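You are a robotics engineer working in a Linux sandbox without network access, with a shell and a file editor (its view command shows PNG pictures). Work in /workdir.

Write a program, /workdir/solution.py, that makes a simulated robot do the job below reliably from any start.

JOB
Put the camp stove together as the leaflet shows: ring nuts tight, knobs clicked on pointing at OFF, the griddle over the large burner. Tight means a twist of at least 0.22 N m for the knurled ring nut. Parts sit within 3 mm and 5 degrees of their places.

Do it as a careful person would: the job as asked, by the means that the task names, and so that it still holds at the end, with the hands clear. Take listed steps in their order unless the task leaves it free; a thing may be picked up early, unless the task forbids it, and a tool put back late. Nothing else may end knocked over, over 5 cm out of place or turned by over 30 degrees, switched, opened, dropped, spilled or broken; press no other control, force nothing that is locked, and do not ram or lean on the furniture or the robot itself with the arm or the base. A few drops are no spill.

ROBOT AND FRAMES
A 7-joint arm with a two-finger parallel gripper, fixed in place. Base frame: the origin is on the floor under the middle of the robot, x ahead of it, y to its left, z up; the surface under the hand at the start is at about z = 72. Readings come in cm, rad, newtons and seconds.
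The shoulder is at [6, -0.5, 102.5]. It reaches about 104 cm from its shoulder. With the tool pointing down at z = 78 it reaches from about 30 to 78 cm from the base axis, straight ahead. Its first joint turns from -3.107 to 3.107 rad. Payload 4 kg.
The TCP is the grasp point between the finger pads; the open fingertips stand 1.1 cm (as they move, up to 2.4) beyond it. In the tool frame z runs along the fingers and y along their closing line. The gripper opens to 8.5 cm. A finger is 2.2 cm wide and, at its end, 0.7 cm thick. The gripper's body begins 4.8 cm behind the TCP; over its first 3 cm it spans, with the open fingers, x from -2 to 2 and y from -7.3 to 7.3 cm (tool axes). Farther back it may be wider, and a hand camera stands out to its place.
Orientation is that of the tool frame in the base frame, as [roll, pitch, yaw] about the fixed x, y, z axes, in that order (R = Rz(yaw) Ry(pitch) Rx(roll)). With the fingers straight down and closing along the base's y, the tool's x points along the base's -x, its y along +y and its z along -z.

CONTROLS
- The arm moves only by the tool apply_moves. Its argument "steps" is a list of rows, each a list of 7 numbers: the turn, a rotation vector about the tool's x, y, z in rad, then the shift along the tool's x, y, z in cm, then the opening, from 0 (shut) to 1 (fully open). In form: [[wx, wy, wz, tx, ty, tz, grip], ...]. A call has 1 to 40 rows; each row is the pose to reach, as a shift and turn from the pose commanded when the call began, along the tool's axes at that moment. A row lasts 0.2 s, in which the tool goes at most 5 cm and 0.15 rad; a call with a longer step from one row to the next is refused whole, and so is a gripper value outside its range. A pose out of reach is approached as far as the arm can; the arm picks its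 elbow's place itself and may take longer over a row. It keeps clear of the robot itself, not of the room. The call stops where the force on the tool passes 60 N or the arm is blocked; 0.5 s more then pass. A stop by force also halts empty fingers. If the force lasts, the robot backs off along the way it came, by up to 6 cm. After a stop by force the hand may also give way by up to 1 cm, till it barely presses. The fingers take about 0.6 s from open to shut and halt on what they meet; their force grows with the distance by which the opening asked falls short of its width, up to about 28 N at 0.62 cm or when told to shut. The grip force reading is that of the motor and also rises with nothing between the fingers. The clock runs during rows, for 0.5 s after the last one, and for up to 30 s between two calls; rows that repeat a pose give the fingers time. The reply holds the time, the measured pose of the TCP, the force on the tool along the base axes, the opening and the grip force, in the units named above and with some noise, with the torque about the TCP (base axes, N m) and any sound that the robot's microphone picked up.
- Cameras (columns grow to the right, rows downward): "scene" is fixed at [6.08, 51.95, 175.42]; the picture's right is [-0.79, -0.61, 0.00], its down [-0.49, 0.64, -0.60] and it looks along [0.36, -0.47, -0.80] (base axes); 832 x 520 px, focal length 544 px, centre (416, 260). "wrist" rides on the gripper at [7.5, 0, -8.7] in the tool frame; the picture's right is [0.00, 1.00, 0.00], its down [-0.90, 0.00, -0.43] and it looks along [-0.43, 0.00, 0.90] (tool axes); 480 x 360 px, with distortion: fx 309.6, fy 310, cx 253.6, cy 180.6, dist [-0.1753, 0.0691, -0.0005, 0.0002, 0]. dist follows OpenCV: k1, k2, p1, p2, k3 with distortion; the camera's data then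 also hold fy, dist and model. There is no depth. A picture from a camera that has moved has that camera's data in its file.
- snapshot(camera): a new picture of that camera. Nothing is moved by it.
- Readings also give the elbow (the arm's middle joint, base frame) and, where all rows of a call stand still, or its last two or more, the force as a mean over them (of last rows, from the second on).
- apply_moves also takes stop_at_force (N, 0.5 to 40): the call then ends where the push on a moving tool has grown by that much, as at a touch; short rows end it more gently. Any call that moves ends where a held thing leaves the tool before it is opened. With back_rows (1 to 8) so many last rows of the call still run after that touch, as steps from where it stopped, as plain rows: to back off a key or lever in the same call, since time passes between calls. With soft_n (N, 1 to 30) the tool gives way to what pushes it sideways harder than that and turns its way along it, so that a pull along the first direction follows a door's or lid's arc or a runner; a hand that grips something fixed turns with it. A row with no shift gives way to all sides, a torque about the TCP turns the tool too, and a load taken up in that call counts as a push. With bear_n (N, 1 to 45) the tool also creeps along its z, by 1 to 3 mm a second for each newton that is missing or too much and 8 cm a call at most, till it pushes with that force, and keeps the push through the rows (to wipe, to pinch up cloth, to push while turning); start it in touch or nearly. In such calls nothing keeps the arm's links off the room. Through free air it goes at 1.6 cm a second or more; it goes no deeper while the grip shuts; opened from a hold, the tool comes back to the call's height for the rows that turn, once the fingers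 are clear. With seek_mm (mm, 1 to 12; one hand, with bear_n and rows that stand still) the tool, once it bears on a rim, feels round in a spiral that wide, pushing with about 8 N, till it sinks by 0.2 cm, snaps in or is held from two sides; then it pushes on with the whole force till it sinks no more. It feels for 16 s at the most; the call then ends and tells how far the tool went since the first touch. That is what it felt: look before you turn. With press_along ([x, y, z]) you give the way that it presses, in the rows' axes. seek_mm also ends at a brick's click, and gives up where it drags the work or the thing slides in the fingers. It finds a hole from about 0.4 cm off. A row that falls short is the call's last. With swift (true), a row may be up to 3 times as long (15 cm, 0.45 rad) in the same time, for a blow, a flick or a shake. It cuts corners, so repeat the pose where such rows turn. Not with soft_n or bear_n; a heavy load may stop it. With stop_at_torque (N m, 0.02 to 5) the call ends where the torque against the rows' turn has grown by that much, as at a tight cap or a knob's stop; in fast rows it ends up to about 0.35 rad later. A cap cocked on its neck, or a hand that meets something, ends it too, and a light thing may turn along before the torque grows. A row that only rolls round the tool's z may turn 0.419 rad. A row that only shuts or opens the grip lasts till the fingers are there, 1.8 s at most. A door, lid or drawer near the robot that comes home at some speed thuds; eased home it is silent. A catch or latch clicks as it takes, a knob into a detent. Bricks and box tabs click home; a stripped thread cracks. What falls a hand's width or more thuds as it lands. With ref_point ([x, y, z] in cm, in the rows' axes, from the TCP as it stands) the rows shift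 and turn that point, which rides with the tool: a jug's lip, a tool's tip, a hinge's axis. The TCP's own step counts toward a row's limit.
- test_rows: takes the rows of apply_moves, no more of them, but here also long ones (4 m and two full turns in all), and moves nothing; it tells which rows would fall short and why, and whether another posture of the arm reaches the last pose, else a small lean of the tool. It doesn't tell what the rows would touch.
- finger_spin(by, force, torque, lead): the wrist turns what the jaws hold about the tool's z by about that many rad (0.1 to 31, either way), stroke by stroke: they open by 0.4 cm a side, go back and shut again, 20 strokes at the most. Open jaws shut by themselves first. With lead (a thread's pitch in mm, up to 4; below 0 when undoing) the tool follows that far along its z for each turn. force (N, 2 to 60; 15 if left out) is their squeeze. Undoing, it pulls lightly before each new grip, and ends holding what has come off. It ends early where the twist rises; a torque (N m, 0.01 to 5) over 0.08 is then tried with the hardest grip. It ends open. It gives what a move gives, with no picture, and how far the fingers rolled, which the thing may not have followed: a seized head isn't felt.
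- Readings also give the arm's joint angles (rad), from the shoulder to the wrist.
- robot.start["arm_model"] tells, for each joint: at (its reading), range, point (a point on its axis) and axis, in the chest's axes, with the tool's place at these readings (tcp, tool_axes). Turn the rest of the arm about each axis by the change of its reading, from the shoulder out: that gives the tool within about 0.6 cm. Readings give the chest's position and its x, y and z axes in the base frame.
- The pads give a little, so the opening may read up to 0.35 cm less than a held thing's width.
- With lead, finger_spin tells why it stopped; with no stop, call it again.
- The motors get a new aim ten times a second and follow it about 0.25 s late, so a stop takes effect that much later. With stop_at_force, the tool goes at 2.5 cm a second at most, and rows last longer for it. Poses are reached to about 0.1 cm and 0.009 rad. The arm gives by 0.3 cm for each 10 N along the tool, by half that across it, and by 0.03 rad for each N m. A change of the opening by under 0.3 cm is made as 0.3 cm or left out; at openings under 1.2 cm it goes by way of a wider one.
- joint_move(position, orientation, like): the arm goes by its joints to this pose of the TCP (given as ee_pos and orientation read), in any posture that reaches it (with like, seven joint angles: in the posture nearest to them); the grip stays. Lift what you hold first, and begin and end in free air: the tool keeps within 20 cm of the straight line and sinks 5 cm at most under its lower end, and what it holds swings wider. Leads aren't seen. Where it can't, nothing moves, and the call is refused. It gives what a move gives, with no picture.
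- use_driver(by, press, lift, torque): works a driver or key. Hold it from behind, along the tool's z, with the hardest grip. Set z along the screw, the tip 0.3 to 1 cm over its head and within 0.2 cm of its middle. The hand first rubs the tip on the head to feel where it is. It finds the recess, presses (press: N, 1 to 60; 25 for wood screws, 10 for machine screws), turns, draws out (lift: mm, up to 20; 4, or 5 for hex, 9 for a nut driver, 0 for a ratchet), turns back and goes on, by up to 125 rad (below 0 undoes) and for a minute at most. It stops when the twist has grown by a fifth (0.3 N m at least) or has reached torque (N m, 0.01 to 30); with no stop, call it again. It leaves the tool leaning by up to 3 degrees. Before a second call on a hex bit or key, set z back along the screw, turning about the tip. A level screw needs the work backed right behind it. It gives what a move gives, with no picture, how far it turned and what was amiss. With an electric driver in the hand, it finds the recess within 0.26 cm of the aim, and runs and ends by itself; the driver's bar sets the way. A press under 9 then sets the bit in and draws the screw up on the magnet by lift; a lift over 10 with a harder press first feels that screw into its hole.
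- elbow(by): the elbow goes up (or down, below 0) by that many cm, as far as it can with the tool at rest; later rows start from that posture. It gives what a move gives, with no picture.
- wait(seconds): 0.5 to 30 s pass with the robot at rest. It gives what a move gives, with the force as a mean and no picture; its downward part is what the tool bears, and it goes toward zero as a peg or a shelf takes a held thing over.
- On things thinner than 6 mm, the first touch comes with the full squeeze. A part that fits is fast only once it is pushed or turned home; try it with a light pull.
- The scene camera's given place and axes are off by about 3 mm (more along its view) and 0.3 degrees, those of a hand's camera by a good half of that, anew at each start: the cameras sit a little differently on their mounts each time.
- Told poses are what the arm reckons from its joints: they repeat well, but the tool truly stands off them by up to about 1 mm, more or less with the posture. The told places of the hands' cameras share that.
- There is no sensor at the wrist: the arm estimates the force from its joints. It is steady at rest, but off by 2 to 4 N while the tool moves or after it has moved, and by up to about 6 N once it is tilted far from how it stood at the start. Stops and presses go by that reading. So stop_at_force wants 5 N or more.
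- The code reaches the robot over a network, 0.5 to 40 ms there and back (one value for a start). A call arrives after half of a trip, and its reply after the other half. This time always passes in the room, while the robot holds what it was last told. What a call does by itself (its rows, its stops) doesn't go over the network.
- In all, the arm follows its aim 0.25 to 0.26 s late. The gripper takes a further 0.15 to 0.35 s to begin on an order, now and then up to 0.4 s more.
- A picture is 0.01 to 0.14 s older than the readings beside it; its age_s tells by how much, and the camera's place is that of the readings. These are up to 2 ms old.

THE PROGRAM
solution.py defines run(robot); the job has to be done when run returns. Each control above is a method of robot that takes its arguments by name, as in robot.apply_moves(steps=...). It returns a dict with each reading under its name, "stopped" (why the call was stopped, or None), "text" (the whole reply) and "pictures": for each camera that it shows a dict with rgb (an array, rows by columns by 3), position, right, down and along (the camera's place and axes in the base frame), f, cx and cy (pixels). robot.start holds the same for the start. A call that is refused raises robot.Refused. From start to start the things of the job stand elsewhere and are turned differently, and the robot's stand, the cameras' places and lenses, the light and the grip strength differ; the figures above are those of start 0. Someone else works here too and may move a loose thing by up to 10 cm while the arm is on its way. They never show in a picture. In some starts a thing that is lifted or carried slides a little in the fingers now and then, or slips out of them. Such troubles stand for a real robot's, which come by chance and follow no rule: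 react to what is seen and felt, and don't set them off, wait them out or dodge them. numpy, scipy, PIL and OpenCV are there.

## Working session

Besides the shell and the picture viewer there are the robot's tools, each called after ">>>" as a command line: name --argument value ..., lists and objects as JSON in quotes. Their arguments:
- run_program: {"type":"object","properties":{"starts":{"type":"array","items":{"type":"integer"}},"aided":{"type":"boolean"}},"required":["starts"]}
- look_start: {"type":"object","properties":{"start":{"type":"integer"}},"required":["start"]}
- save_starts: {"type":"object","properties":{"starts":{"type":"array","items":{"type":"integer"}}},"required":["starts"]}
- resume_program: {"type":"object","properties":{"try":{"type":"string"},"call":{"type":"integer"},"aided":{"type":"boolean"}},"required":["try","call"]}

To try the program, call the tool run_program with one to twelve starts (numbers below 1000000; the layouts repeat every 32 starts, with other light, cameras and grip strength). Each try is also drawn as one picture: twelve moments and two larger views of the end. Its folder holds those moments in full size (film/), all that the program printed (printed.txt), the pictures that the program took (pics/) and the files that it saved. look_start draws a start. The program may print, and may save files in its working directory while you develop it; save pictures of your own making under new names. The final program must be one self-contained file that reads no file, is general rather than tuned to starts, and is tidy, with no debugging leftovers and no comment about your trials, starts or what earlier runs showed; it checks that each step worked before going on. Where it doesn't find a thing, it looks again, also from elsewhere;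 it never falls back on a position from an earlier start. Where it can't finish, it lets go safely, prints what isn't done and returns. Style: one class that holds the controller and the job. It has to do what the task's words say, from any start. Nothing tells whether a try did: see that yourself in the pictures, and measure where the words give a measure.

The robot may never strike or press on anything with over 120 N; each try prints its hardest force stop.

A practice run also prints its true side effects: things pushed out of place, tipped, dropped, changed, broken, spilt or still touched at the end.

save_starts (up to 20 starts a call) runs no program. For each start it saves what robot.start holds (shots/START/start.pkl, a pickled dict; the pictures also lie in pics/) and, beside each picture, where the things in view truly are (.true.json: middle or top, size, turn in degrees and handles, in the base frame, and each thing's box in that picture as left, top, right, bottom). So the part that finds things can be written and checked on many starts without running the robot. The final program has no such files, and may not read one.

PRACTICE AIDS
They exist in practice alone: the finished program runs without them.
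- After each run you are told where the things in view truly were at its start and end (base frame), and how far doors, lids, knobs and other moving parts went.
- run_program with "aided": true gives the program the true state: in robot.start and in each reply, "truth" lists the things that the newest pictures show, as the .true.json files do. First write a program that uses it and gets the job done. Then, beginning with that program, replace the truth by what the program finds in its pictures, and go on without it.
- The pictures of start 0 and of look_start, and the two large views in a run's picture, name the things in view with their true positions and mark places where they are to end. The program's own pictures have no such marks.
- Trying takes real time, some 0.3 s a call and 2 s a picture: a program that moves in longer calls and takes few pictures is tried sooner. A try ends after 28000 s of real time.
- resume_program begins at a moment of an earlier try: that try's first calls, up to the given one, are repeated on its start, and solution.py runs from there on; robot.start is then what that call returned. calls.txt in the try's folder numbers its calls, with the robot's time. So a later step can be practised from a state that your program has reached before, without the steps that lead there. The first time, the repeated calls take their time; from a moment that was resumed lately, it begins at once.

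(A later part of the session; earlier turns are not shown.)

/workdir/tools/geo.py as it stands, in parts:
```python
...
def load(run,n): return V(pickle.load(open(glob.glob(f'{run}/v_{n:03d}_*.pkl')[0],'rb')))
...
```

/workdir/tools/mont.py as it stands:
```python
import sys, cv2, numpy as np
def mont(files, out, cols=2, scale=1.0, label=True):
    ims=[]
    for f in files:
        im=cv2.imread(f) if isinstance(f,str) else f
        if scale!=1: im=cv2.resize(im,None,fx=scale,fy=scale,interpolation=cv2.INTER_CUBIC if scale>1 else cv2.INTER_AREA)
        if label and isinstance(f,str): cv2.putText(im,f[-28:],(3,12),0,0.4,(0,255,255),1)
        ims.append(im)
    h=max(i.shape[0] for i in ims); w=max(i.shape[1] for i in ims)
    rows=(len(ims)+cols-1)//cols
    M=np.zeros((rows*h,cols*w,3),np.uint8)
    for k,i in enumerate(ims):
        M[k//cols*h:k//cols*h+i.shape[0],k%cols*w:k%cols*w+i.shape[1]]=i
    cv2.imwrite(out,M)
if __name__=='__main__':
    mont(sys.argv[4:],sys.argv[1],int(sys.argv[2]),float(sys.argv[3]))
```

```bash
cd /workdir && cat tools/ex4.py tools/ex5.py; ls runs; cat runs/008_start3/printed.txt | cut -c1-330 | head -70
```

```text
def run(robot):
    b=Base(robot)
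    O=np.array([43.95,4.97,77.0]); X=np.array([0,-1.,0]); Y=np.array([1.,0,0]); Z=np.array([0,0,1.])
    posts=[O-7.2*X+1.5*Y,O+7.2*X+1.5*Y]
    p=posts[1]+Z*10; R=tool_rot(-1.5)
    b.travel(p,R)
    for k in range(3):
        b.settle(p,R,5,0,True)
        q=p-Z*3; b.go(q,R,step=.3); print('down',b.err(q,R))
        q=p-Z*3.5; b.go(q,R,step=.1); print('down',b.err(q,R))
        p=p+[.5,-.3,0]; b.go(p,R)
    for c,post in (((59.85,-18.3,72),posts[0]),((60.44,-33.92,72),posts[1])):
        c=np.array(c); a=azim(c); t=math.radians(23)
        Rg=tool_rot(a+math.pi/2)@Rx(t)
        print('tool z',Rg[:,2])
        if Rg[:2,2]@np.array([math.cos(a),math.sin(a)])<0: Rg=tool_rot(a+math.pi/2)@Rx(-t)
        u=np.array([math.cos(a),math.sin(a),0])
        tp=c-u*3.87+Z*.62
        pg=tp-Rg[:,2]*2.4
        b.grip=1.3/8.5
        b.travel(pg-Rg[:,2]*6,Rg,z=88); b.snap('bowl_pre')
        b.go(pg-Rg[:,2]*1.5,Rg,step=2); b.settle(pg-Rg[:,2]*1.5,Rg)
        b.go(pg,Rg,step=.3,stop_at_force=6); b.say('at bowl'); b.snap('bowl_at')
        b.go(g=0); b.say('closed'); b.snap('bowl_closed')
        Rrel=b.R.T; prel=b.R.T@(c-b.p)
        b.go(b.p+Z*3,b.R,step=1); b.say('lifted'); r=b.snap('bowl_held'); b.snap('bowl_held','scene')
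        print([x for x in r['truth'] if 'bowl' in x['name']])
        R=Rz(-a+.0)@Rg
        p=post-R@prel
        b.travel(p+Z*4.5,R,z=88); b.settle(p+Z*4.5,R); r=b.snap('bowl_over')
        print([x for x in r['truth'] if 'bowl' in x['name']])
        b.go(p-Z*.3,R,step=.3,stop_at_force=6); b.say('bowl down'); print(b.err(p,R)); b.snap('bowl_down')
        b.go(g=1.3/8.5); b.go(b.p-b.R[:,2]*5,b.R,step=1); r=b.snap('bowl_left')
        print([x for x in r['truth'] if 'bowl' in x['name']])
    c=np.array([41.25,-15.33,72]); R=tool_rot(-1.5); post=posts[0]
    b.grip=4.8/8.5
    pg=c+Z*(tip(3.4)+.25)
    b.travel(pg+Z*1.5,R,z=88); b.settle(pg+Z*1.5,R); b.go(pg,R,step=.5); b.go(g=0); b.say('nut'); prel=b.R.T@(c-b.p)
    p=post-R@prel*[1,1,1]
    b.travel(p+Z*4,R,z=86); b.settle(p+Z*4,R); b.snap('nut_over')
    b.go(p,R,step=.2,stop_at_force=5); b.say('nut down'); print(b.err(p,R)); b.snap('nut_down')
    for i in range(4):
        r=b.take(robot.finger_spin(by=12,force=20,torque=.3,lead=1.5)); b.say('spin'); print(r['text']); r=b.snap('spun')
        print([x for x in r['truth'] if 'nut' in x['name']])
def run(robot):
    b=Base(robot); b.grip=b.r['width']/8.5
    O=np.array([43.95,4.97,77.0]); X=np.array([0,-1.,0]); Y=np.array([1.,0,0]); Z=np.array([0,0,1.])
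    posts=[O-7.2*X+1.5*Y,O+7.2*X+1.5*Y]
    def tr(r,n): print('    T',[(x['name'],x['centre'],x['yaw'],x['tilt'],x['foot_top_z']) for x in r['truth'] if n in x['name']])
    def move(name,key,c,pg,Rg,op,seat,R,hover,F=5,zt=90,rel=None,extra=None):
        c=np.array(c,float)
        b.grip=op/8.5
        b.travel(pg+Z*3,Rg,z=zt); b.settle(pg+Z*3,Rg,2); b.snap(name+'_pre')
        b.go(pg,Rg,step=.5,stop_at_force=7); b.say(name+' at'); b.go(g=0); b.say(name+' closed'); prel=b.R.T@(c-b.p)
        b.go(b.p+Z*3,Rg,step=1); b.take(robot.wait(seconds=.5)); b.say(name+' lifted'); tr(b.snap(name+'_held'),key)
        p=seat-R@prel
        b.travel(p+Z*hover,R,z=zt); b.settle(p+Z*hover,R,2); tr(b.snap(name+'_over'),key)
        b.go(p-Z*.6,R,step=.2,stop_at_force=F); b.say(name+' down'); print('   err',b.err(p,R)); tr(b.snap(name+'_down'),key)
        if extra: extra(p,R)
        b.go(g=(rel or op)/8.5,hold=3); b.go(b.p+Z*5,b.R,step=1); tr(b.snap(name+'_left'),key)
        return b.p
    b.go(b.p+Z*6)
    R=tool_rot(-1.5)
    c=np.array([33.7,-38.14,72]); move('cup','large burner cup',c,c+Z*(tip(5.2)+1.4),R,6.6,posts[0]+Z*1.4,R,2.5)
    c=np.array([41.25,-26.43,72]); move('ring','large flame',c,c+Z*(tip(5.2)+.65),R,6.6,posts[0]+Z*3.3,R,2)
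    c=np.array([32.66,30.65,72]); move('top','large burner top',c,c+Z*(tip(5.2)+.55),tool_rot(.8),6.8,posts[0]+Z*4.3,R,2)
    c=np.array([48.71,50.25,72]); a=math.radians(7+45); u=np.array([math.cos(a),math.sin(a),0])
    move('sup','pan support',c,c-u*4.3+Z*(2.4+4.8),tool_rot(a),2,posts[0],tool_rot(math.radians(-45)),7,zt=94)
    def click(p,R):
        for F in (12,20,30):
            b.go(p-Z*1.2,R,step=.1,stop_at_force=F); b.say(f'push{F}'); print('   err',b.err(p,R)); tr(b.snap('knob_push'),'knob')
    c=np.array([32.06,39.43,72]); a=math.radians(-66.6); 
    move('knob','knob',c,c+Z*(tip(3)+.7),tool_rot(a+1.2),4.6,O-4*X-7.7*Y+Z*.3,tool_rot(1.2),2,extra=click)
    c=np.array([44.5,28.34,72]); a=math.radians(2); u=np.array([math.cos(a),math.sin(a),0])
    move('grid','griddle',c,c-u*5.18+Z*(2.4+1.25),tool_rot(a+math.pi/2),2,posts[0]+Z*6.6,tool_rot(math.pi/2),3,zt=93)
    a=math.radians(-91); U=np.array([math.cos(a),math.sin(a),0]); W=np.array([-U[1],U[0],0]); K=np.array([64.95,2.9,73])
    c=K-7.35*U-1.97*W; move('sh','short wind',c,c+Z*(2.4+8.2),tool_rot(a),2,O-14*X+1.9*Y,tool_rot(0),3,zt=101)
    c=K+2.25*W; move('lg','long wind',c,c+Z*(2.4+8.2),tool_rot(a),2,O+8.7*Y,tool_rot(-math.pi/2),3,zt=101)
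    b.travel([42,5,102],tool_rot(0)); b.snap('end')
002_start1
004_start3
005_start3
006_start3
007_start3
008_start3
009_start0
009_start1
009_start10
009_start13
009_start16
009_start19
009_start20
009_start28
009_start30
009_start4
009_start5
009_start9
cup at t 325.5 p [33.66, -38.09, 75.35] o [3.138, 0.005, -1.501] F [1.6, 0.3, 2.1] T [0.01, 0.37, 0.12] w 6.59 0.1 stop None {}
cup closed t 327.2 p [33.67, -38.13, 75.45] o [3.136, 0.0, -1.5] F [1.0, 0.6, 0.7] T [0.04, 0.35, -0.03] w 5.22 42.5 stop None {'mean force': [1.68, 0.44, 1.06]}
cup lifted t 329.4 p [33.68, -38.1, 78.4] o [3.142, 0.006, -1.499] F [1.3, -0.2, 0.1] T [0.14, 0.25, -0.08] w 5.22 42.6 stop None {'mean force': [1.38, -0.19, 0.06]}
    T [('large burner cup', [33.7, -38.1, 76.2], 126.0, 1, [74.9, 77.5])]
    T [('large burner cup', [45.4, 12.3, 82.2], 126.0, 1, [80.9, 83.5])]
cup down t 340.1 p [45.46, 12.18, 82.05] o [-3.138, 0.003, -1.496] F [0.8, 0.6, 0.9] T [0.31, 0.18, -0.01] w 5.22 43.1 stop stopped in row 15: the force on the tool changed by as much as was asked; the commanded pose now lies on the row's line, as far along as the tool got {'stopped in row 15': "the force on the tool changed by 
   err ([0.59, 0.01, 2.0], [3.3, -3.4, 4.0])
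    T [('large burner cup', [45.5, 12.2, 79.9], 126.0, 1, [78.6, 81.2])]
    T [('large burner cup', [45.6, 12.3, 79.8], 125.0, 1, [78.5, 81.1])]
ring at t 351.1 p [41.21, -26.47, 74.61] o [3.138, 0.002, -1.501] F [1.3, -0.3, 2.0] T [0.31, 0.11, 0.02] w 6.62 0.0 stop None {}
ring closed t 352.8 p [41.22, -26.47, 74.66] o [-3.14, -0.002, -1.501] F [0.8, 1.3, 1.1] T [-0.01, -0.01, -0.02] w 5.14 42.7 stop None {'mean force': [0.88, 0.62, 1.72]}
ring lifted t 354.9 p [41.16, -26.47, 77.66] o [-3.14, -0.002, -1.501] F [0.7, 1.3, 0.0] T [0.14, 0.23, 0.02] w 5.14 42.9 stop None {'mean force': [0.63, 1.32, 0.02]}
    T [('large flame ring', [41.2, -26.4, 75.8], -92.0, 0, [75.0, 76.5])]
    T [('large flame ring', [45.5, 12.3, 83.1], -92.0, 0, [82.3, 83.9])]
ring down t 364.2 p [45.41, 12.13, 83.17] o [-3.138, 0.0, -1.494] F [0.2, 1.4, 1.8] T [-0.15, 0.06, -0.21] w 5.14 43.2 stop stopped in row 12: the force on the tool changed by as much as was asked; the commanded pose now lies on the row's line, as far along as the tool got {'stopped in row 12': "the force on the tool changed by 
   err ([-0.15, 0.05, 2.1], [0.3, -3.6, 6.0])
    T [('large flame ring', [45.5, 12.2, 81.2], -92.0, 0, [80.5, 82.0])]
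    T [('large flame ring', [45.5, 12.3, 81.2], -92.0, 1, [80.4, 82.0])]
top at t 377.2 p [32.67, 30.7, 74.61] o [-3.138, 0.003, 0.797] F [1.6, 1.7, 0.5] T [-0.04, 0.24, 0.05] w 6.88 0.1 stop None {}
top closed t 378.8 p [32.68, 30.7, 74.63] o [-3.14, 0.002, 0.797] F [1.7, 1.8, 0.4] T [-0.08, 0.21, 0.04] w 5.33 43.4 stop None {'mean force': [1.6, 1.8, 0.45]}
top lifted t 381.0 p [32.7, 30.69, 77.62] o [-3.138, 0.002, 0.804] F [1.5, 0.5, -1.4] T [0.3, 0.26, -0.23] w 5.33 42.2 stop None {'mean force': [1.4, 0.53, -1.37]}
    T [('large burner top', [32.8, 30.7, 75.7], 123.0, 1, [75.0, 76.4])]
    T [('large burner top', [45.5, 12.1, 84.0], -9.0, 1, [83.2, 84.7])]
top down t 391.3 p [45.43, 12.11, 84.01] o [3.141, 0.002, -1.505] F [1.1, 0.8, 2.6] T [0.21, 0.18, 0.15] w 5.33 42.5 stop stopped in row 12: the force on the tool changed by as much as was asked; the commanded pose now lies on the row's line, as far along as the tool got {'stopped in row 12': "the force on the tool changed by as
   err ([-0.48, -0.17, 0.8], [2.0, 0.7, -5.0])
    T [('large burner top', [45.5, 12.1, 82.1], -9.0, 1, [81.4, 82.8])]
    T [('large burner top', [45.5, 12.2, 82.0], -9.0, 1, [81.3, 82.7])]
sup at t 405.0 p [46.14, 46.81, 79.18] o [-3.137, 0.004, 0.906] F [1.3, 0.6, 0.4] T [0.15, 0.25, 0.03] w 1.96 0.1 stop None {}
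sup closed t 406.1 p [46.11, 46.81, 79.16] o [-3.138, 0.004, 0.908] F [0.4, -0.1, 1.0] T [0.17, 0.13, 0.01] w 0.48 41.1 stop None {'mean force': [1.29, 0.57, 0.35]}
sup lifted t 408.3 p [46.09, 46.77, 82.2] o [3.138, -0.007, 0.908] F [0.3, 0.7, -2.5] T [-0.11, 0.11, -0.06] w 0.48 41.1 stop None {'mean force': [0.51, 0.91, -2.32]}
    T [('pan support', [65.7, 27.1, 75.3], 131.0, 0, [72.0, 78.6]), ('pan support', [48.9, 50.3, 78.4], 7.0, 1, [75.0, 81.7])]
    T [('pan support', [65.7, 27.1, 75.3], 131.0, 0, [72.0, 78.6]), ('pan support', [45.5, 12.1, 87.4], -90.0, 0, [84.0, 90.7])]
sup down t 423.4 p [42.35, 15.29, 84.18] o [-3.141, 0.0, -0.782] F [1.4, 1.0, -1.7] T [0.18, 0.27, -0.04] w 0.48 40.7 stop stopped in row 38: the force on the tool changed by as much as was asked; the commanded pose now lies on the row's line, as far along as the tool got {'stopped in row 38': "the force on the tool changed by a
   err ([-0.02, 0.8, 0.37], [0.4, -0.4, 3.4])
    T [('pan support', [65.7, 27.1, 75.3], 131.0, 0, [72.0, 78.6]), ('pan support', [45.6, 12.2, 80.3], -90.0, 0, [77.0, 83.6])]
    T [('pan support', [65.7, 27.1, 75.3], 131.0, 0, [72.0, 78.6]), ('pan support', [45.6, 12.2, 80.3], -90.0, 0, [77.0, 83.6])]
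knob at t 434.4 p [32.04, 39.38, 75.01] o [3.137, 0.003, 0.032] F [0.8, -0.8, 1.5] T [0.31, 0.21, -0.02] w 4.59 0.1 stop None {}
knob closed t 436.0 p [31.97, 39.4, 75.02] o [3.133, -0.002, 0.033] F [0.9, -0.1, 1.0] T [0.18, 0.22, -0.08] w 2.92 42.8 stop None {'mean force': [0.91, -0.23, 1.11]}
knob lifted t 438.2 p [32.03, 39.44, 78.02] o [3.14, 0.003, 0.04] F [0.1, 0.7, 0.4] T [0.1, -0.09, -0.18] w 2.92 43.0 stop None {'mean force': [0.15, 0.67, 0.32]}
    T []
    T []
knob down t 447.4 p [36.23, 8.84, 80.43] o [3.14, -0.002, 1.197] F [1.2, 0.9, 2.7] T [0.01, 0.15, -0.05] w 2.92 42.6 stop stopped in row 12: the force on the tool changed by as much as was asked; the commanded pose now lies on the row's line, as far along as the tool got {'stopped in row 12': "the force on the tool changed by as
   err ([-0.39, -0.32, 1.1], [1.3, -2.2, -3.0])
    T []
push12 t 449.1 p [36.24, 8.83, 80.43] o [3.14, -0.002, 1.197] F [1.4, 1.0, 3.5] T [-0.1, 0.12, -0.01] w 2.92 42.3 stop stopped in row 6: the force on the tool changed by as much as was asked; the commanded pose now lies on the row's line, as far along as the tool got {'stopped in row 6': "the force on the tool changed by as much
   err ([-0.29, -0.42, 1.1], [1.3, -2.2, -3.0])
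    T []
push20 t 451.6 p [36.2, 8.84, 80.32] o [3.138, -0.002, 1.197] F [1.1, 0.9, 2.7] T [-0.1, 0.04, 0.01] w 2.92 42.9 stop stopped in row 9: the force on the tool changed by as much as was asked; the commanded pose now lies on the row's line, as far along as the tool got {'heard': 'snap', 'stopped in row 9': "the force on the tool ch
   err ([-0.69, -0.32, 0.0], [0.6, -4.1, -3.0])
    T []
push30 t 455.0 p [36.23, 8.84, 80.31] o [-3.134, 0.004, 1.199] F [1.0, 1.0, 2.6] T [-0.09, 0.03, 0.03] w 2.92 42.5 stop stopped in row 13: the force on the tool changed by as much as was asked; the commanded pose now lies on the row's line, as far along as the tool got {'stopped in row 13': "the force on the tool changed by as m
   err ([-0.39, -0.32, -0.1], [-1.0, 8.5, -1.0])
    T []
    T []
grid at t 467.2 p [39.33, 28.18, 75.64] o [-3.138, 0.003, 1.6] F [1.5, 0.6, 1.3] T [0.17, 0.2, -0.03] w 1.96 0.1 stop None {}
grid closed t 468.3 p [39.34, 28.17, 75.66] o [-3.14, 0.002, 1.6] F [1.8, 0.9, 1.2] T [0.22, 0.13, 0.04] w 0.41 39.9 stop None {'mean force': [1.61, 0.47, 1.48]}
grid lifted t 470.5 p [39.39, 28.15, 78.6] o [-3.14, 0.0, 1.609] F [1.3, 0.9, -3.9] T [0.04, 0.37, -0.01] w 0.41 39.0 stop None {'mean force': [1.44, 0.9, -3.86]}
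    T [('pitta griddle', [44.6, 28.4, 76.7], -88.0, 0, [74.9, 78.6])]
    T [('pitta griddle', [45.5, 12.2, 88.3], -90.0, 0, [86.4, 90.1])]
grid down t 479.9 p [40.25, 12.14, 86.74] o [3.136, -0.002, 1.571] F [1.6, -0.3, -2.7] T [0.02, 0.35, 0.12] w 0.41 40.0 stop None {}
   err ([-0.31, -0.03, -5.12], [2.0, -5.6, 0.2])
    T [('pitta griddle', [45.5, 12.2, 84.9], -90.0, 0, [83.0, 86.7])]
    T [('pitta griddle', [45.5, 12.2, 84.7], -90.0, 0, [82.9, 86.5])]
sh at t 494.4 p [63.03, 10.26, 83.52] o [-3.141, -0.002, -1.592] F [1.7, 1.8, 0.9] T [0.0, 0.3, -0.12] w 2.0 0.1 stop None {}
sh closed t 495.5 p [62.99, 10.3, 83.52] o [3.135, 0.002, -1.59] F [1.0, 1.8, 0.8] T [-0.02, 0.33, -0.07] w 0.22 37.1 stop None {'mean force': [1.53, 1.7, 0.83]}
sh lifted t 497.7 p [63.03, 10.25, 86.49] o [-3.142, -0.003, -1.59] F [0.8, 0.7, -0.9] T [0.03, 0.11, -0.31] w 0.22 37.1 stop None {'mean force': [0.83, 0.72, -0.95]}
    T [('short wind shield', [63.1, 10.3, 81.0], -91.0, 0, [76.0, 86.1]), ('short wind shield', [62.9, -4.4, 78.0], -91.0, 2, [73.0, 83.0])]
    T [('short wind shield', [45.8, 18.8, 85.1], 0.0, 0, [80.1, 90.1]), ('short wind shield', [62.9, -4.4, 78.0], -91.0, 2, [73.0, 83.0])]
sh down t 507.5 p [45.89, 18.82, 88.91] o [-3.134, 0.0, -0.002] F [0.7, 1.4, 0.8] T [0.4, 0.14, -0.15] w 0.22 37.2 stop stopped in row 11: the force on the tool changed by as much as was asked; the commanded pose now lies on the row's line, as far along as the tool got {'stopped in row 11': "the force on the tool changed by as m
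   err ([0.75, 0.38, 13.91], [7.6, -0.0, -2.0])
```

View /workdir/start0/pics/000_scene.png

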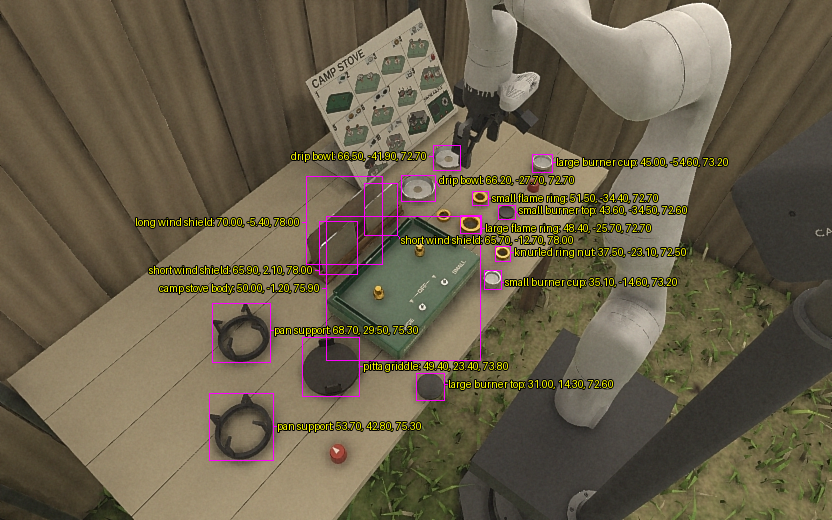

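```bash
cd /workdir && cat runs/008_start3/printed.txt | cut -c1-250 | tail -n +71; cat runs/007_start3/printed.txt | cut -c1-300 | tail -n +28
```

```text
    T [('short wind shield', [45.9, 18.9, 83.4], 0.0, 1, [78.4, 88.4]), ('short wind shield', [62.9, -4.4, 78.0], -91.0, 2, [73.0, 83.0])]
    T [('short wind shield', [46.0, 18.9, 82.0], 0.0, 2, [77.0, 87.0]), ('short wind shield', [62.9, -4.4, 78.0], -91.0, 2, [73.0, 83.0])]
lg at t 519.5 p [67.17, 2.86, 83.56] o [3.141, 0.0, -1.59] F [0.5, 0.9, 1.1] T [0.08, 0.13, 0.09] w 2.0 0.1 stop None {}
lg closed t 520.7 p [67.13, 2.87, 83.55] o [3.138, 0.0, -1.59] F [-0.4, 0.8, 1.5] T [0.14, 0.34, 0.05] w 0.22 37.4 stop None {'mean force': [0.11, 0.77, 1.42]}
lg lifted t 522.9 p [67.18, 2.86, 86.58] o [-3.141, 0.0, -1.59] F [2.4, 0.4, -2.9] T [-0.12, 0.32, -0.13] w 0.22 37.4 stop None {'mean force': [2.47, 0.39, -2.81]}
    T [('long wind shield', [67.3, 2.9, 81.0], -91.0, 0, [76.0, 86.0])]
    T [('long wind shield', [52.6, 5.0, 85.0], -90.0, 0, [80.0, 90.0])]
lg down t 532.8 p [52.64, 4.96, 87.59] o [3.138, 0.002, -1.571] F [1.7, 1.8, 0.9] T [0.01, -0.05, 0.08] w 0.22 37.8 stop stopped in row 19: the force on the tool changed by as much as was asked; the commanded pose now lies on the row's line, as far a
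   err ([0.98, -0.18, 0.4], [2.0, 3.6, -0.2])
    T [('long wind shield', [52.7, 5.0, 82.0], -90.0, 0, [77.0, 87.0])]
    T [('long wind shield', [52.7, 5.0, 82.0], -90.0, 0, [77.0, 87.0])]
bowl down t 61.8 p [40.6, 12.19, 79.83] o [2.742, 0.001, 1.567] F [1.6, 2.2, 2.9] T [-0.19, 0.08, -0.21] w 0.41 39.3 stop stopped in row 16: the force on the tool changed by as much as was asked; the commanded pose now lies on the row's line, as far along as the tool got {'stopped in row 16': "the f
([0.31, 0.86, 0.19], [-1.0, 1.8, -3.8])
[{'name': 'drip bowl', 'centre': [45.5, 12.2, 77.7], 'size': [8.8, 8.8, 1.4], 'yaw': -56.0, 'tilt': 0, 'foot_top_z': [77.0, 78.4]}, {'name': 'drip bowl', 'centre': [60.6, -33.9, 72.7], 'size': [8.8, 8.8, 1.4], 'yaw': 9.0, 'tilt': 0, 'foot_top_z': [72.0, 73.4]}]
tool z [-0.33162648  0.20662693 -0.92050485]
at bowl t 75.8 p [56.42, -31.32, 74.85] o [2.739, 0.0, 1.021] F [0.1, 0.2, 1.8] T [0.22, 0.07, -0.07] w 1.29 0.0 stop None {}
closed t 77.0 p [56.41, -31.32, 74.85] o [2.739, -0.002, 1.021] F [0.0, -0.1, 1.9] T [0.24, 0.04, -0.07] w 0.33 37.9 stop None {'mean force': [0.12, 0.05, 1.92]}
lifted t 78.2 p [56.38, -31.37, 77.79] o [2.74, 0.0, 1.021] F [-0.4, 1.9, 0.3] T [0.02, -0.16, -0.33] w 0.33 38.3 stop None {}
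[{'name': 'drip bowl', 'centre': [45.5, 12.2, 77.7], 'size': [8.8, 8.8, 1.4], 'yaw': -56.0, 'tilt': 0, 'foot_top_z': [77.0, 78.4]}, {'name': 'drip bowl', 'centre': [60.6, -33.9, 75.6], 'size': [8.8, 8.8, 1.4], 'yaw': 9.0, 'tilt': 1, 'foot_top_z': [74.9, 76.4]}]
[{'name': 'drip bowl', 'centre': [45.5, 12.2, 77.7], 'size': [8.8, 8.8, 1.4], 'yaw': -56.0, 'tilt': 0, 'foot_top_z': [77.0, 78.4]}, {'name': 'drip bowl', 'centre': [45.6, -2.0, 82.0], 'size': [8.8, 8.8, 1.4], 'yaw': 41.0, 'tilt': 2, 'foot_top_z': [81.1, 82.9]}]
bowl down t 90.6 p [40.76, -2.1, 79.87] o [2.737, -0.005, 1.572] F [1.6, 2.5, 1.1] T [-0.09, 0.21, -0.18] w 0.3 37.7 stop stopped in row 16: the force on the tool changed by as much as was asked; the commanded pose now lies on the row's line, as far along as the tool got {'stopped in row 16': "the f
([1.01, 0.13, 0.15], [5.0, -3.2, 1.2])
[{'name': 'drip bowl', 'centre': [45.5, 12.2, 77.7], 'size': [8.8, 8.8, 1.4], 'yaw': -56.0, 'tilt': 0, 'foot_top_z': [77.0, 78.4]}, {'name': 'drip bowl', 'centre': [45.6, -2.1, 77.7], 'size': [8.8, 8.8, 1.4], 'yaw': 41.0, 'tilt': 0, 'foot_top_z': [77.0, 78.4]}]
nut t 110.1 p [41.18, -15.35, 74.54] o [-3.14, -0.007, -1.503] F [1.4, 0.3, 0.5] T [0.15, 0.35, 0.0] w 3.37 42.7 stop None {'mean force': [1.08, 0.26, 0.4]}
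nut down t 120.8 p [45.49, 12.14, 80.76] o [3.14, 0.002, -1.496] F [2.0, 1.2, 0.4] T [0.06, 0.2, -0.02] w 3.37 42.3 stop stopped in row 16: the force on the tool changed by as much as was asked; the commanded pose now lies on the row's line, as far along as the tool got {'stopped in row 16': "the fo
([1.05, 0.08, 12.2], [1.9, 1.7, 4.0])
spin t 180.5 p [45.46, 12.18, 80.57] o [-3.129, 0.004, -0.935] F [2.1, 0.1, 0.0] T [0.24, 0.26, -0.06] w 5.03 0.0 stop None {'mean force': [2.15, 0.02, 0.17], 'fingers rolled': 12.008, 'strokes': 6}
time: 180.5
ee_pos: [45.46, 12.18, 80.57]
orientation: [-3.129, 0.004, -0.935]
ft_force: [2.1, 0.1, 0.0]
mean force: [2.15, 0.02, 0.17]
torque: [0.24, 0.26, -0.06]
width: 5.03
finger_force: 0.0
joint angles: [0.67, 0.632, 0.545, 1.972, -0.529, 0.67, -0.726]
elbow: [26.1, 15.13, 136.2]
chest position: [0.01, 0.01, 102.48]
chest axes: [[1.0, 0.0, 0.0], [0.0, 1.0, 0.0], [0.0, 0.0, 1.0]]
fingers rolled: 12.008
strokes: 6
[{'name': 'knurled ring nut', 'centre': [45.5, 12.2, 78.5], 'size': [3.4, 3.4, 1.1], 'yaw': 57.0, 'tilt': 0, 'foot_top_z': [77.9, 79.0]}]
spin t 230.6 p [45.43, 12.24, 80.36] o [3.138, 0.01, 2.775] F [0.2, 1.9, 1.0] T [-0.12, 0.11, -0.07] w 5.0 0.0 stop None {'mean force': [0.2, 2.11, 0.98], 'fingers rolled': 12.008, 'strokes': 5}
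time: 230.6
ee_pos: [45.43, 12.24, 80.36]
orientation: [3.138, 0.01, 2.775]
ft_force: [0.2, 1.9, 1.0]
mean force: [0.2, 2.11, 0.98]
torque: [-0.12, 0.11, -0.07]
width: 5.0
finger_force: 0.0
joint angles: [0.953, 0.794, 1.004, 1.984, -0.897, 0.874, -2.962]
elbow: [24.29, 24.31, 131.61]
chest position: [0.01, 0.01, 102.48]
chest axes: [[1.0, 0.0, 0.0], [0.0, 1.0, 0.0], [0.0, 0.0, 1.0]]
fingers rolled: 12.008
strokes: 5
[{'name': 'knurled ring nut', 'centre': [45.5, 12.2, 78.2], 'size': [3.4, 3.4, 1.1], 'yaw': 85.0, 'tilt': 0, 'foot_top_z': [77.6, 78.7]}]
spin t 290.1 p [45.45, 12.27, 80.12] o [-3.124, 0.012, -2.939] F [1.2, 0.8, 0.1] T [-0.07, 0.09, -0.08] w 4.88 0.0 stop None {'mean force': [1.24, 0.7, 0.05], 'fingers rolled': 12.008, 'strokes': 5}
time: 290.1
ee_pos: [45.45, 12.27, 80.12]
orientation: [-3.124, 0.012, -2.939]
ft_force: [1.2, 0.8, 0.1]
mean force: [1.24, 0.7, 0.05]
torque: [-0.07, 0.09, -0.08]
width: 4.88
finger_force: 0.0
joint angles: [0.887, 0.737, 0.859, 1.983, -0.78, 0.777, -2.508]
elbow: [24.7, 21.7, 133.3]
chest position: [0.01, 0.01, 102.48]
chest axes: [[1.0, 0.0, 0.0], [0.0, 1.0, 0.0], [0.0, 0.0, 1.0]]
fingers rolled: 12.008
strokes: 5
[{'name': 'knurled ring nut', 'centre': [45.5, 12.2, 77.9], 'size': [3.4, 3.4, 1.1], 'yaw': 117.0, 'tilt': 0, 'foot_top_z': [77.3, 78.4]}]
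spin t 315.2 p [45.48, 12.19, 80.04] o [3.14, -0.024, -0.513] F [1.1, 0.3, 0.7] T [0.23, 0.15, 0.07] w 4.88 0.1 stop the twist at the wrist rose to the torque asked for {'mean force': [0.99, 0.45, 0.92], 'fingers rolled': 1.641, 'strokes': 3}
time: 315.2
ee_pos: [45.48, 12.19, 80.04]
orientation: [3.14, -0.024, -0.513]
ft_force: [1.1, 0.3, 0.7]
mean force: [0.99, 0.45, 0.92]
torque: [0.23, 0.15, 0.07]
width: 4.88
finger_force: 0.1
joint angles: [0.45, 0.599, 0.197, 1.97, -0.169, 0.572, -0.658]
elbow: [27.7, 9.9, 137.21]
chest position: [0.01, 0.01, 102.48]
chest axes: [[1.0, 0.0, 0.0], [0.0, 1.0, 0.0], [0.0, 0.0, 1.0]]
fingers rolled: 1.641
strokes: 3
stopped: the twist at the wrist rose to the torque asked for
[{'name': 'knurled ring nut', 'centre': [45.5, 12.2, 77.8], 'size': [3.4, 3.4, 1.1], 'yaw': 15.0, 'tilt': 0, 'foot_top_z': [77.3, 78.4]}]
```

```bash
cd /workdir && ls runs/008_start3 | head -80 | tr '\n' ' '; python3 -c "
import pickle
d=pickle.load(open('shots/0/start.pkl','rb'))
print({k:v for k,v in d.items() if k not in('pictures','text')})
"; cat shots/0/pics/000_scene.true.json | head -c 900; cat tools/lay.py
```

```text
calls.txt film film.png pics printed.txt solution.py v_001_cup_pre.pkl v_001_cup_pre.png v_002_cup_held.pkl v_002_cup_held.png v_003_cup_over.pkl v_003_cup_over.png v_004_cup_down.pkl v_004_cup_down.png v_005_cup_left.pkl v_005_cup_left.png v_006_ring_pre.pkl v_006_ring_pre.png v_007_ring_held.pkl v_007_ring_held.png v_008_ring_over.pkl v_008_ring_over.png v_009_ring_down.pkl v_009_ring_down.png v_010_ring_left.pkl v_010_ring_left.png v_011_top_pre.pkl v_011_top_pre.png v_012_top_held.pkl v_012_top_held.png v_013_top_over.pkl v_013_top_over.png v_014_top_down.pkl v_014_top_down.png v_015_top_left.pkl v_015_top_left.png v_016_sup_pre.pkl v_016_sup_pre.png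 v_017_sup_held.pkl v_017_sup_held.png v_018_sup_over.pkl v_018_sup_over.png v_019_sup_down.pkl v_019_sup_down.png v_020_sup_left.pkl v_020_sup_left.png v_021_knob_pre.pkl v_021_knob_pre.png v_022_knob_held.pkl v_022_knob_held.png v_023_knob_over.pkl v_023_knob_over.png v_024_knob_down.pkl v_024_knob_down.png v_025_knob_push.pkl v_025_knob_push.png v_026_knob_push.pkl v_026_knob_push.png v_027_knob_push.pkl v_027_knob_push.png v_028_knob_left.pkl v_028_knob_left.png v_029_grid_pre.pkl v_029_grid_pre.png v_030_grid_held.pkl v_030_grid_held.png v_031_grid_over.pkl v_031_grid_over.png v_032_grid_down.pkl v_032_grid_down.png v_033_grid_left.pkl v_033_grid_left.png v_034_sh_pre.pkl v_034_sh_pre.png v_035_sh_held.pkl v_035_sh_held.png v_036_sh_over.pkl v_036_sh_over.png v_037_sh_down.pkl v_037_sh_down.png {'stopped': None, 'time': 0.0, 'ee_pos': [43.21, -15.68, 107.38], 'orientation': [3.141, 0.0, 3.141], 'ft_force': [0.0, 0.0, 0.0], 'torque': [0.0, 0.0, 0.0], 'width': 8.51, 'finger_force': 0.1, 'joint angles': [-0.038, 0.23, 0.471, 1.525, -0.105, 1.41, -2.627], 'elbow': [15.91, -1.01, 143.4], 'chest position': [-0.01, 0.02, 102.47], 'chest axes': [[1.0, 0.0004, 0.0], [-0.0004, 1.0, 0.0], [0.0, 0.0, 1.0]], 'arm_model': {'at': [-0.0377, 0.23021, 0.47176, 1.52507, -0.10489, 1.41092, -2.62655], 'range': [[-3.05433, 3.05433], [-2.19911, 2.19911], [-3.05433, 3.05433], [0.03491, 2.53073], [-3.05433, 3.05433], [-2.04204, 2.04204], [-3.05433, 3.05433]], 'point': [[6.0, 0.0, -12.84], [5.98, -0.54, 0.0], [10.75, -1.35, 20.48], [15.86, -0.98, 40.9], [34.06, -10.57, 37.53], [43.17, -15.71, 35.85], [43.19, -15.7, 19.1]], 'axis': [[0.0, 0.0, 1.0], [0.0376, 0.9993, 0.0], [-0.2281, 0.0086, -0.9736], [0.4757, 0.8735, -0.1037], [-0.8591, 0.4867, 0.1586], [0.4929, 0.8701, -0.0003], [-0.0004, 0.0006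, 1.0]], 'slides': [False, False, False, False, False, False, False], 'tcp': [43.19, -15.71, 4.9], 'tool_axes': [[-1.0, 0.0005, -0.0004], [0.0005, 1.0, -0.0006], [0.0004, -0.0006, -1.0]]}}
{"time_s": 0.0, "things": [{"name": "camp stove body", "centre": [50.0, -1.2, 75.9], "size": [30.0, 21.2, 7.9], "yaw": -90.0, "tilt": 0, "foot_top_z": [72.0, 79.9], "box": [326, 216, 480, 360]}, {"name": "drip bowl", "centre": [66.2, -27.7, 72.7], "size": [8.8, 8.8, 1.4], "yaw": 151.0, "tilt": 0, "foot_top_z": [72.0, 73.4], "box": [401, 175, 435, 201]}, {"name": "large burner cup", "centre": [45.0, -54.6, 73.2], "size": [5.2, 5.2, 2.5], "yaw": -125.0, "tilt": 0, "foot_top_z": [72.0, 74.5], "box": [532, 154, 552, 172]}, {"name": "large flame ring", "centre": [48.4, -25.7, 72.7], "size": [5.2, 5.2, 1.5], "yaw": -71.0, "tilt": 0, "foot_top_z": [72.0, 73.5], "box": [460, 215, 481, 233]}, {"name": "large burner top", "centre": [31.0, 14.3, 72.6], "size": [5.4, 5.4, 1.3], "yaw": 157.0, "tilt": 0, "foot_top_z": [72.0, 73.3], "box": [416, 373, 444, 400]}, {"name": "pan support", "centre": [68.7,import sys; sys.path.insert(0,'tools')
from geo import *
from mont import mont
import json
ims=[]
for s in range(int(sys.argv[1]),int(sys.argv[2])):
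    st=pickle.load(open(f'shots/{s}/start.pkl','rb'))
    v=V(dict(pic=st['pictures']['scene']))
    res=.4
    im=np.ascontiguousarray(v.ortho((35,0),72,95,res,-np.pi/2)[...,::-1])
    n=im.shape[0]//2
    def px(x,y): return (int(n-y/res),int(n-(x-35)/res))
    for r in (25,78): cv2.circle(im,px(6,0),int(r/res),(0,255,255),1)
    T=json.load(open(f'shots/{s}/pics/000_scene.true.json'))['things']
    for t in T: cv2.circle(im,px(*t['centre'][:2]),2,(255,0,255),-1)
    cv2.circle(im,px(*st['ee_pos'][:2]),4,(255,255,0),-1)
    cv2.circle(im,px(*st['pictures']['scene']['position'][:2]),6,(0,0,255),-1)
    cv2.putText(im,f"{s} z{st['ee_pos'][2]:.0f} cam z{st['pictures']['scene']['position'][2]:.0f}",(3,14),0,.5,(0,255,255),1)
    ims.append(im)
mont(ims,'tmp/a.png',4)
```

```bash
cd /workdir && R=runs/008_start3 && python3 tools/mont.py tmp/a.png 4 0.8 $R/v_001*.png $R/v_002*.png $R/v_003*.png $R/v_005*.png $R/v_017*.png $R/v_018*.png $R/v_022*.png $R/v_023*.png $R/v_030*.png $R/v_031*.png $R/v_034*.png $R/v_036*.png $R/v_039*.png $R/v_041*.png runs/007_start3/v_*bowl_over.png | head -3
```

```text
(no output)
```

View /workdir/tmp/a.png

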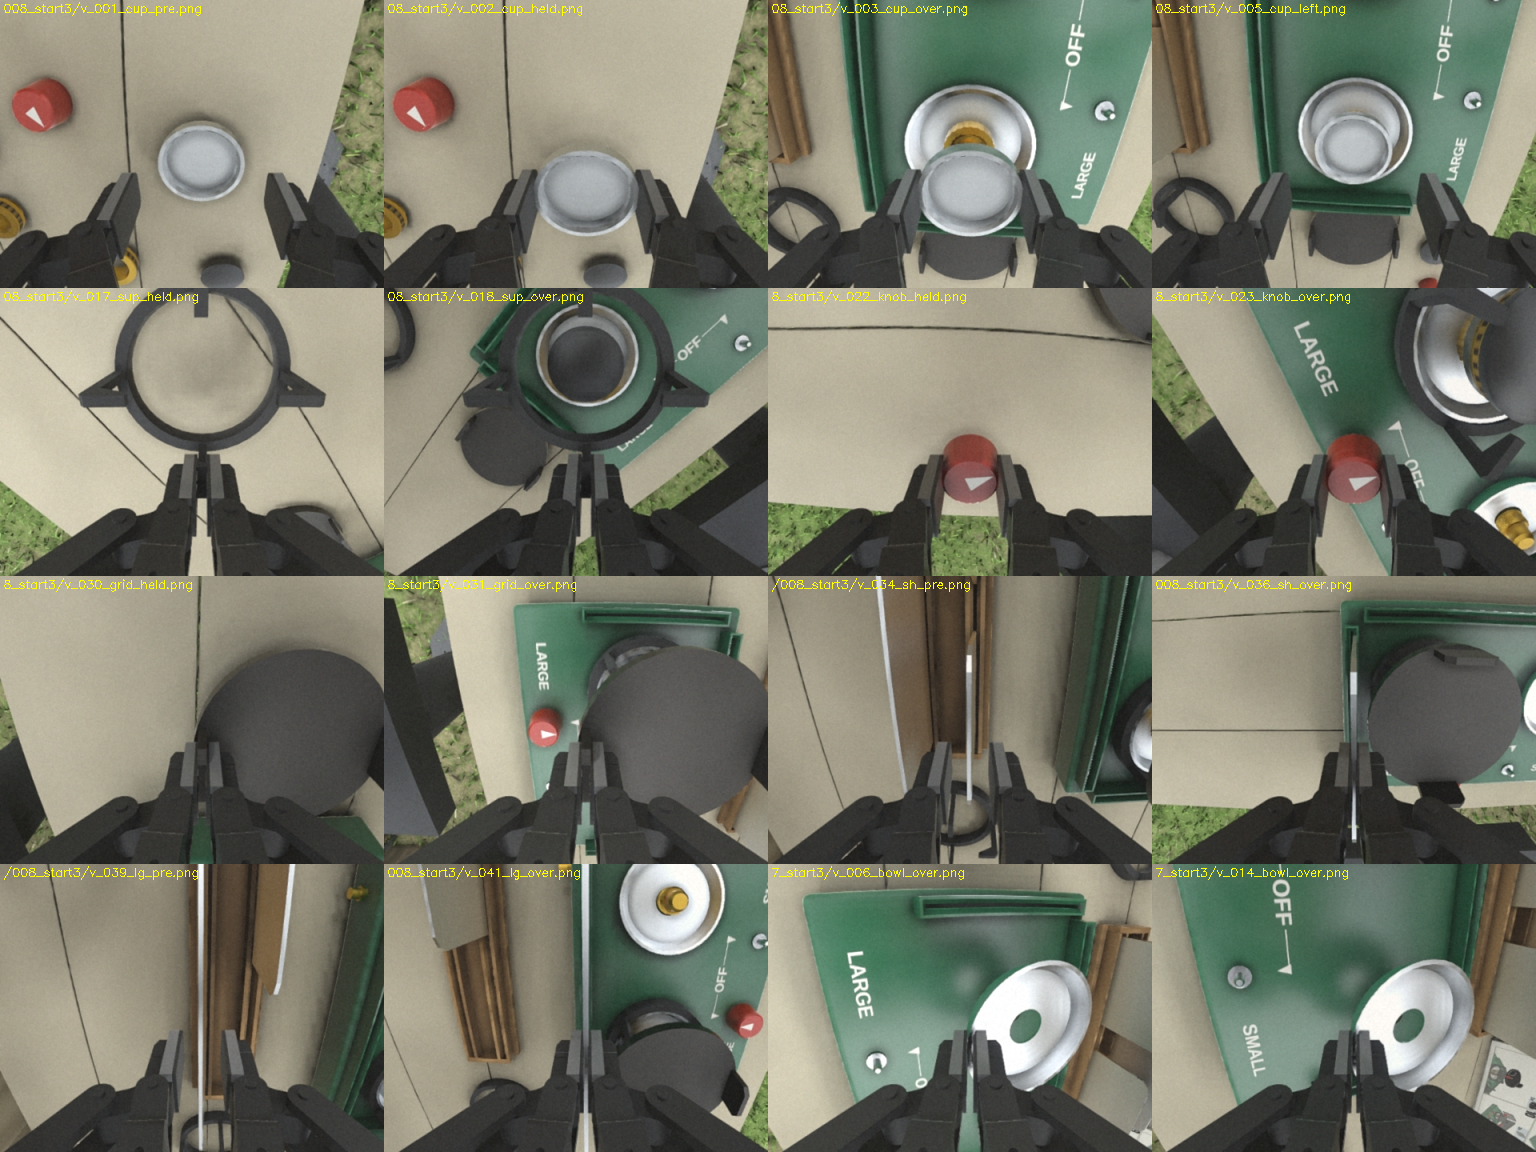

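```bash
cd /workdir && python3 -c "
import pickle,math
for s in range(32):
    d=pickle.load(open(f'shots/{s}/start.pkl','rb'))
    p=d['ee_pos']; az=math.atan2(p[1],p[0]-6)
    print(s,p,d['orientation'],d['joint angles'],round((d['orientation'][2]-az+math.pi)%(2*math.pi)-math.pi,2), d['chest position'], d['arm_model']['point'][1])
" | cut -c1-190
```

```text
0 [43.21, -15.68, 107.38] [3.141, 0.0, 3.141] [-0.038, 0.23, 0.471, 1.525, -0.105, 1.41, -2.627] -2.74 [-0.01, 0.02, 102.47] [5.98, -0.54, 0.0]
1 [42.19, 18.21, 107.85] [-3.141, -0.002, 3.138] [0.044, 0.274, -0.562, 1.478, 0.145, 1.433, 2.531] 2.67 [0.02, 0.0, 102.48] [6.02, -0.54, 0.0]
2 [26.06, 35.06, 102.71] [-3.141, 0.0, 3.142] [1.03, 0.251, -0.024, 1.628, 0.007, 1.262, 2.087] 2.09 [0.01, 0.01, 102.48] [6.46, -0.28, 0.0]
3 [47.77, 20.78, 104.51] [3.141, -0.002, -3.141] [0.082, 0.452, -0.6, 1.361, 0.251, 1.407, 2.466] 2.68 [0.01, 0.01, 102.48] [6.04, -0.54, 0.0]
4 [46.33, 7.76, 107.27] [3.142, 0.002, 3.141] [-0.513, 0.407, -1.044, 1.471, 0.353, 1.463, 2.609] 2.95 [0.02, 0.01, 102.5] [5.74, -0.47, 0.0]
5 [2.91, 45.96, 100.15] [3.138, 0.0, 3.14] [1.618, 0.398, -0.026, 1.504, 0.01, 1.237, 1.496] 1.5 [-0.01, 0.0, 102.47] [6.54, 0.02, 0.0]
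6 [45.69, -29.41, 102.49] [-3.14, 0.0, -3.14] [-0.426, 0.466, 0.349, 1.337, -0.157, 1.365, -2.368] -2.5 [-0.0, -0.02, 102.48] [5.78, -0.49, 0.0]
7 [31.19, 33.72, 98.97] [-3.141, -0.002, 3.142] [0.909, 0.321, -0.021, 1.658, 0.007, 1.162, 2.21] 2.21 [0.02, 0.01, 102.48] [6.42, -0.33, 0.0]
8 [42.64, 17.15, 100.52] [-3.141, 0.0, 3.141] [-0.079, 0.349, -0.7, 1.66, 0.237, 1.22, 2.47] 2.7 [0.01, 0.01, 102.48] [5.96, -0.54, 0.0]
9 [29.18, 35.53, 103.45] [-3.142, 0.0, 3.141] [0.976, 0.293, -0.019, 1.548, 0.005, 1.302, 2.147] 2.15 [-0.0, 0.01, 102.47] [6.44, -0.3, 0.0]
10 [45.61, 5.98, 106.76] [3.141, 0.0, 3.141] [-0.611, 0.408, -1.114, 1.513, 0.367, 1.447, 2.625] 2.99 [0.01, -0.01, 102.47] [5.69, -0.44, 0.0]
11 [6.63, 37.05, 108.83] [-3.141, 0.0, -3.142] [1.532, 0.141, -0.021, 1.567, 0.003, 1.431, 1.587] 1.59 [-0.02, 0.02, 102.47] [6.54, -0.02, 0.0]
12 [46.16, -6.21, 102.9] [3.14, -0.002, -3.14] [-2.457, -0.717, -1.525, 1.59, -0.716, 1.588, -2.208] -2.99 [0.02, 0.01, 102.48] [5.66, 0.42, 0.0]
13 [54.27, -3.14, 99.93] [-3.141, 0.002, 3.142] [0.408, 0.52, 0.775, 1.447, -0.367, 1.321, -2.752] -3.08 [-0.01, 0.0, 102.48] [6.21, -0.49, 0.0]
14 [47.28, 26.74, 104.51] [3.141, -0.002, 3.141] [0.386, 0.469, -0.309, 1.274, 0.14, 1.421, 2.457] 2.57 [0.01, 0.01, 102.49] [6.2, -0.5, 0.0]
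15 [52.62, -13.51, 99.63] [-3.141, 0.0, 3.141] [0.182, 0.525, 0.761, 1.443, -0.365, 1.318, -2.539] -2.86 [-0.0, -0.03, 102.49] [6.1, -0.53, 0.0]
16 [18.29, 42.19, 101.91] [-3.141, 0.0, -3.142] [1.232, 0.34, -0.072, 1.532, 0.024, 1.269, 1.834] 1.85 [0.01, 0.02, 102.48] [6.51, -0.18, 0.0]
17 [45.4, 19.4, 108.19] [3.14, 0.002, 3.142] [0.098, 0.351, -0.527, 1.365, 0.175, 1.471, 2.527] 2.68 [-0.01, 0.02, 102.47] [6.05, -0.54, 0.0]
18 [41.37, 9.96, 99.32] [3.14, 0.0, -3.141] [-0.424, 0.316, -0.895, 1.792, 0.267, 1.159, 2.585] 2.87 [0.02, -0.01, 102.47] [5.78, -0.49, 0.0]
19 [36.68, 31.03, 107.29] [-3.141, 0.004, -3.14] [0.754, 0.302, -0.051, 1.41, 0.017, 1.428, 2.339] 2.35 [-0.01, 0.01, 102.48] [6.37, -0.39, 0.0]
20 [39.09, 26.16, 99.94] [3.141, 0.0, 3.141] [0.452, 0.332, -0.291, 1.627, 0.101, 1.197, 2.375] 2.47 [-0.01, -0.01, 102.47] [6.23, -0.48, 0.0]
21 [52.59, -13.64, 101.42] [3.142, 0.0, -3.14] [0.171, 0.508, 0.75, 1.403, -0.346, 1.365, -2.555] -2.86 [0.01, -0.01, 102.49] [6.09, -0.53, 0.0]
22 [27.77, -33.45, 106.7] [-3.141, 0.0, 3.141] [-0.997, 0.216, 0.0, 1.543, 0.0, 1.382, -2.143] -2.15 [-0.01, 0.0, 102.49] [5.55, -0.29, 0.0]
23 [31.62, 33.42, 102.9] [3.142, 0.0, -3.141] [0.89, 0.29, -0.031, 1.571, 0.01, 1.281, 2.218] 2.23 [-0.01, 0.0, 102.49] [6.42, -0.34, 0.0]
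24 [44.99, 9.66, 104.9] [3.138, 0.0, 3.142] [-0.524, 0.433, -1.127, 1.559, 0.393, 1.4, 2.508] 2.9 [0.0, -0.01, 102.48] [5.73, -0.47, 0.0]
25 [38.45, 28.62, 97.97] [3.141, 0.0, -3.141] [0.595, 0.365, -0.173, 1.637, 0.068, 1.147, 2.356] 2.42 [0.01, 0.0, 102.48] [6.3, -0.45, 0.0]
26 [49.94, 17.52, 100.28] [-3.141, 0.0, -3.142] [-0.065, 0.524, -0.719, 1.436, 0.347, 1.309, 2.464] 2.76 [-0.01, -0.01, 102.48] [5.97, -0.54, 0.0]
27 [53.41, -9.89, 103.53] [-3.142, 0.0, -3.141] [0.223, 0.482, 0.707, 1.356, -0.311, 1.415, -2.667] -2.94 [-0.01, 0.01, 102.49] [6.12, -0.52, 0.0]
28 [50.49, -16.89, 100.57] [3.141, -0.002, 3.14] [0.112, 0.494, 0.761, 1.457, -0.344, 1.328, -2.471] -2.78 [-0.0, 0.01, 102.5] [6.06, -0.53, 0.0]
29 [0.79, 45.98, 99.46] [3.141, 0.0, -3.141] [1.672, 0.408, -0.014, 1.51, 0.005, 1.223, 1.456] 1.46 [-0.0, 0.0, 102.47] [6.53, 0.05, 0.0]
30 [42.23, 18.31, 101.4] [3.14, 0.0, 3.142] [-0.042, 0.34, -0.688, 1.637, 0.225, 1.243, 2.452] 2.67 [-0.0, -0.01, 102.48] [5.98, -0.54, 0.0]
31 [44.7, -10.73, 107.06] [3.141, 0.0, 3.142] [-0.009, 0.222, 0.34, 1.536, -0.075, 1.396, -2.789] -2.87 [0.01, -0.0, 102.47] [6.0, -0.54, 0.0]
```

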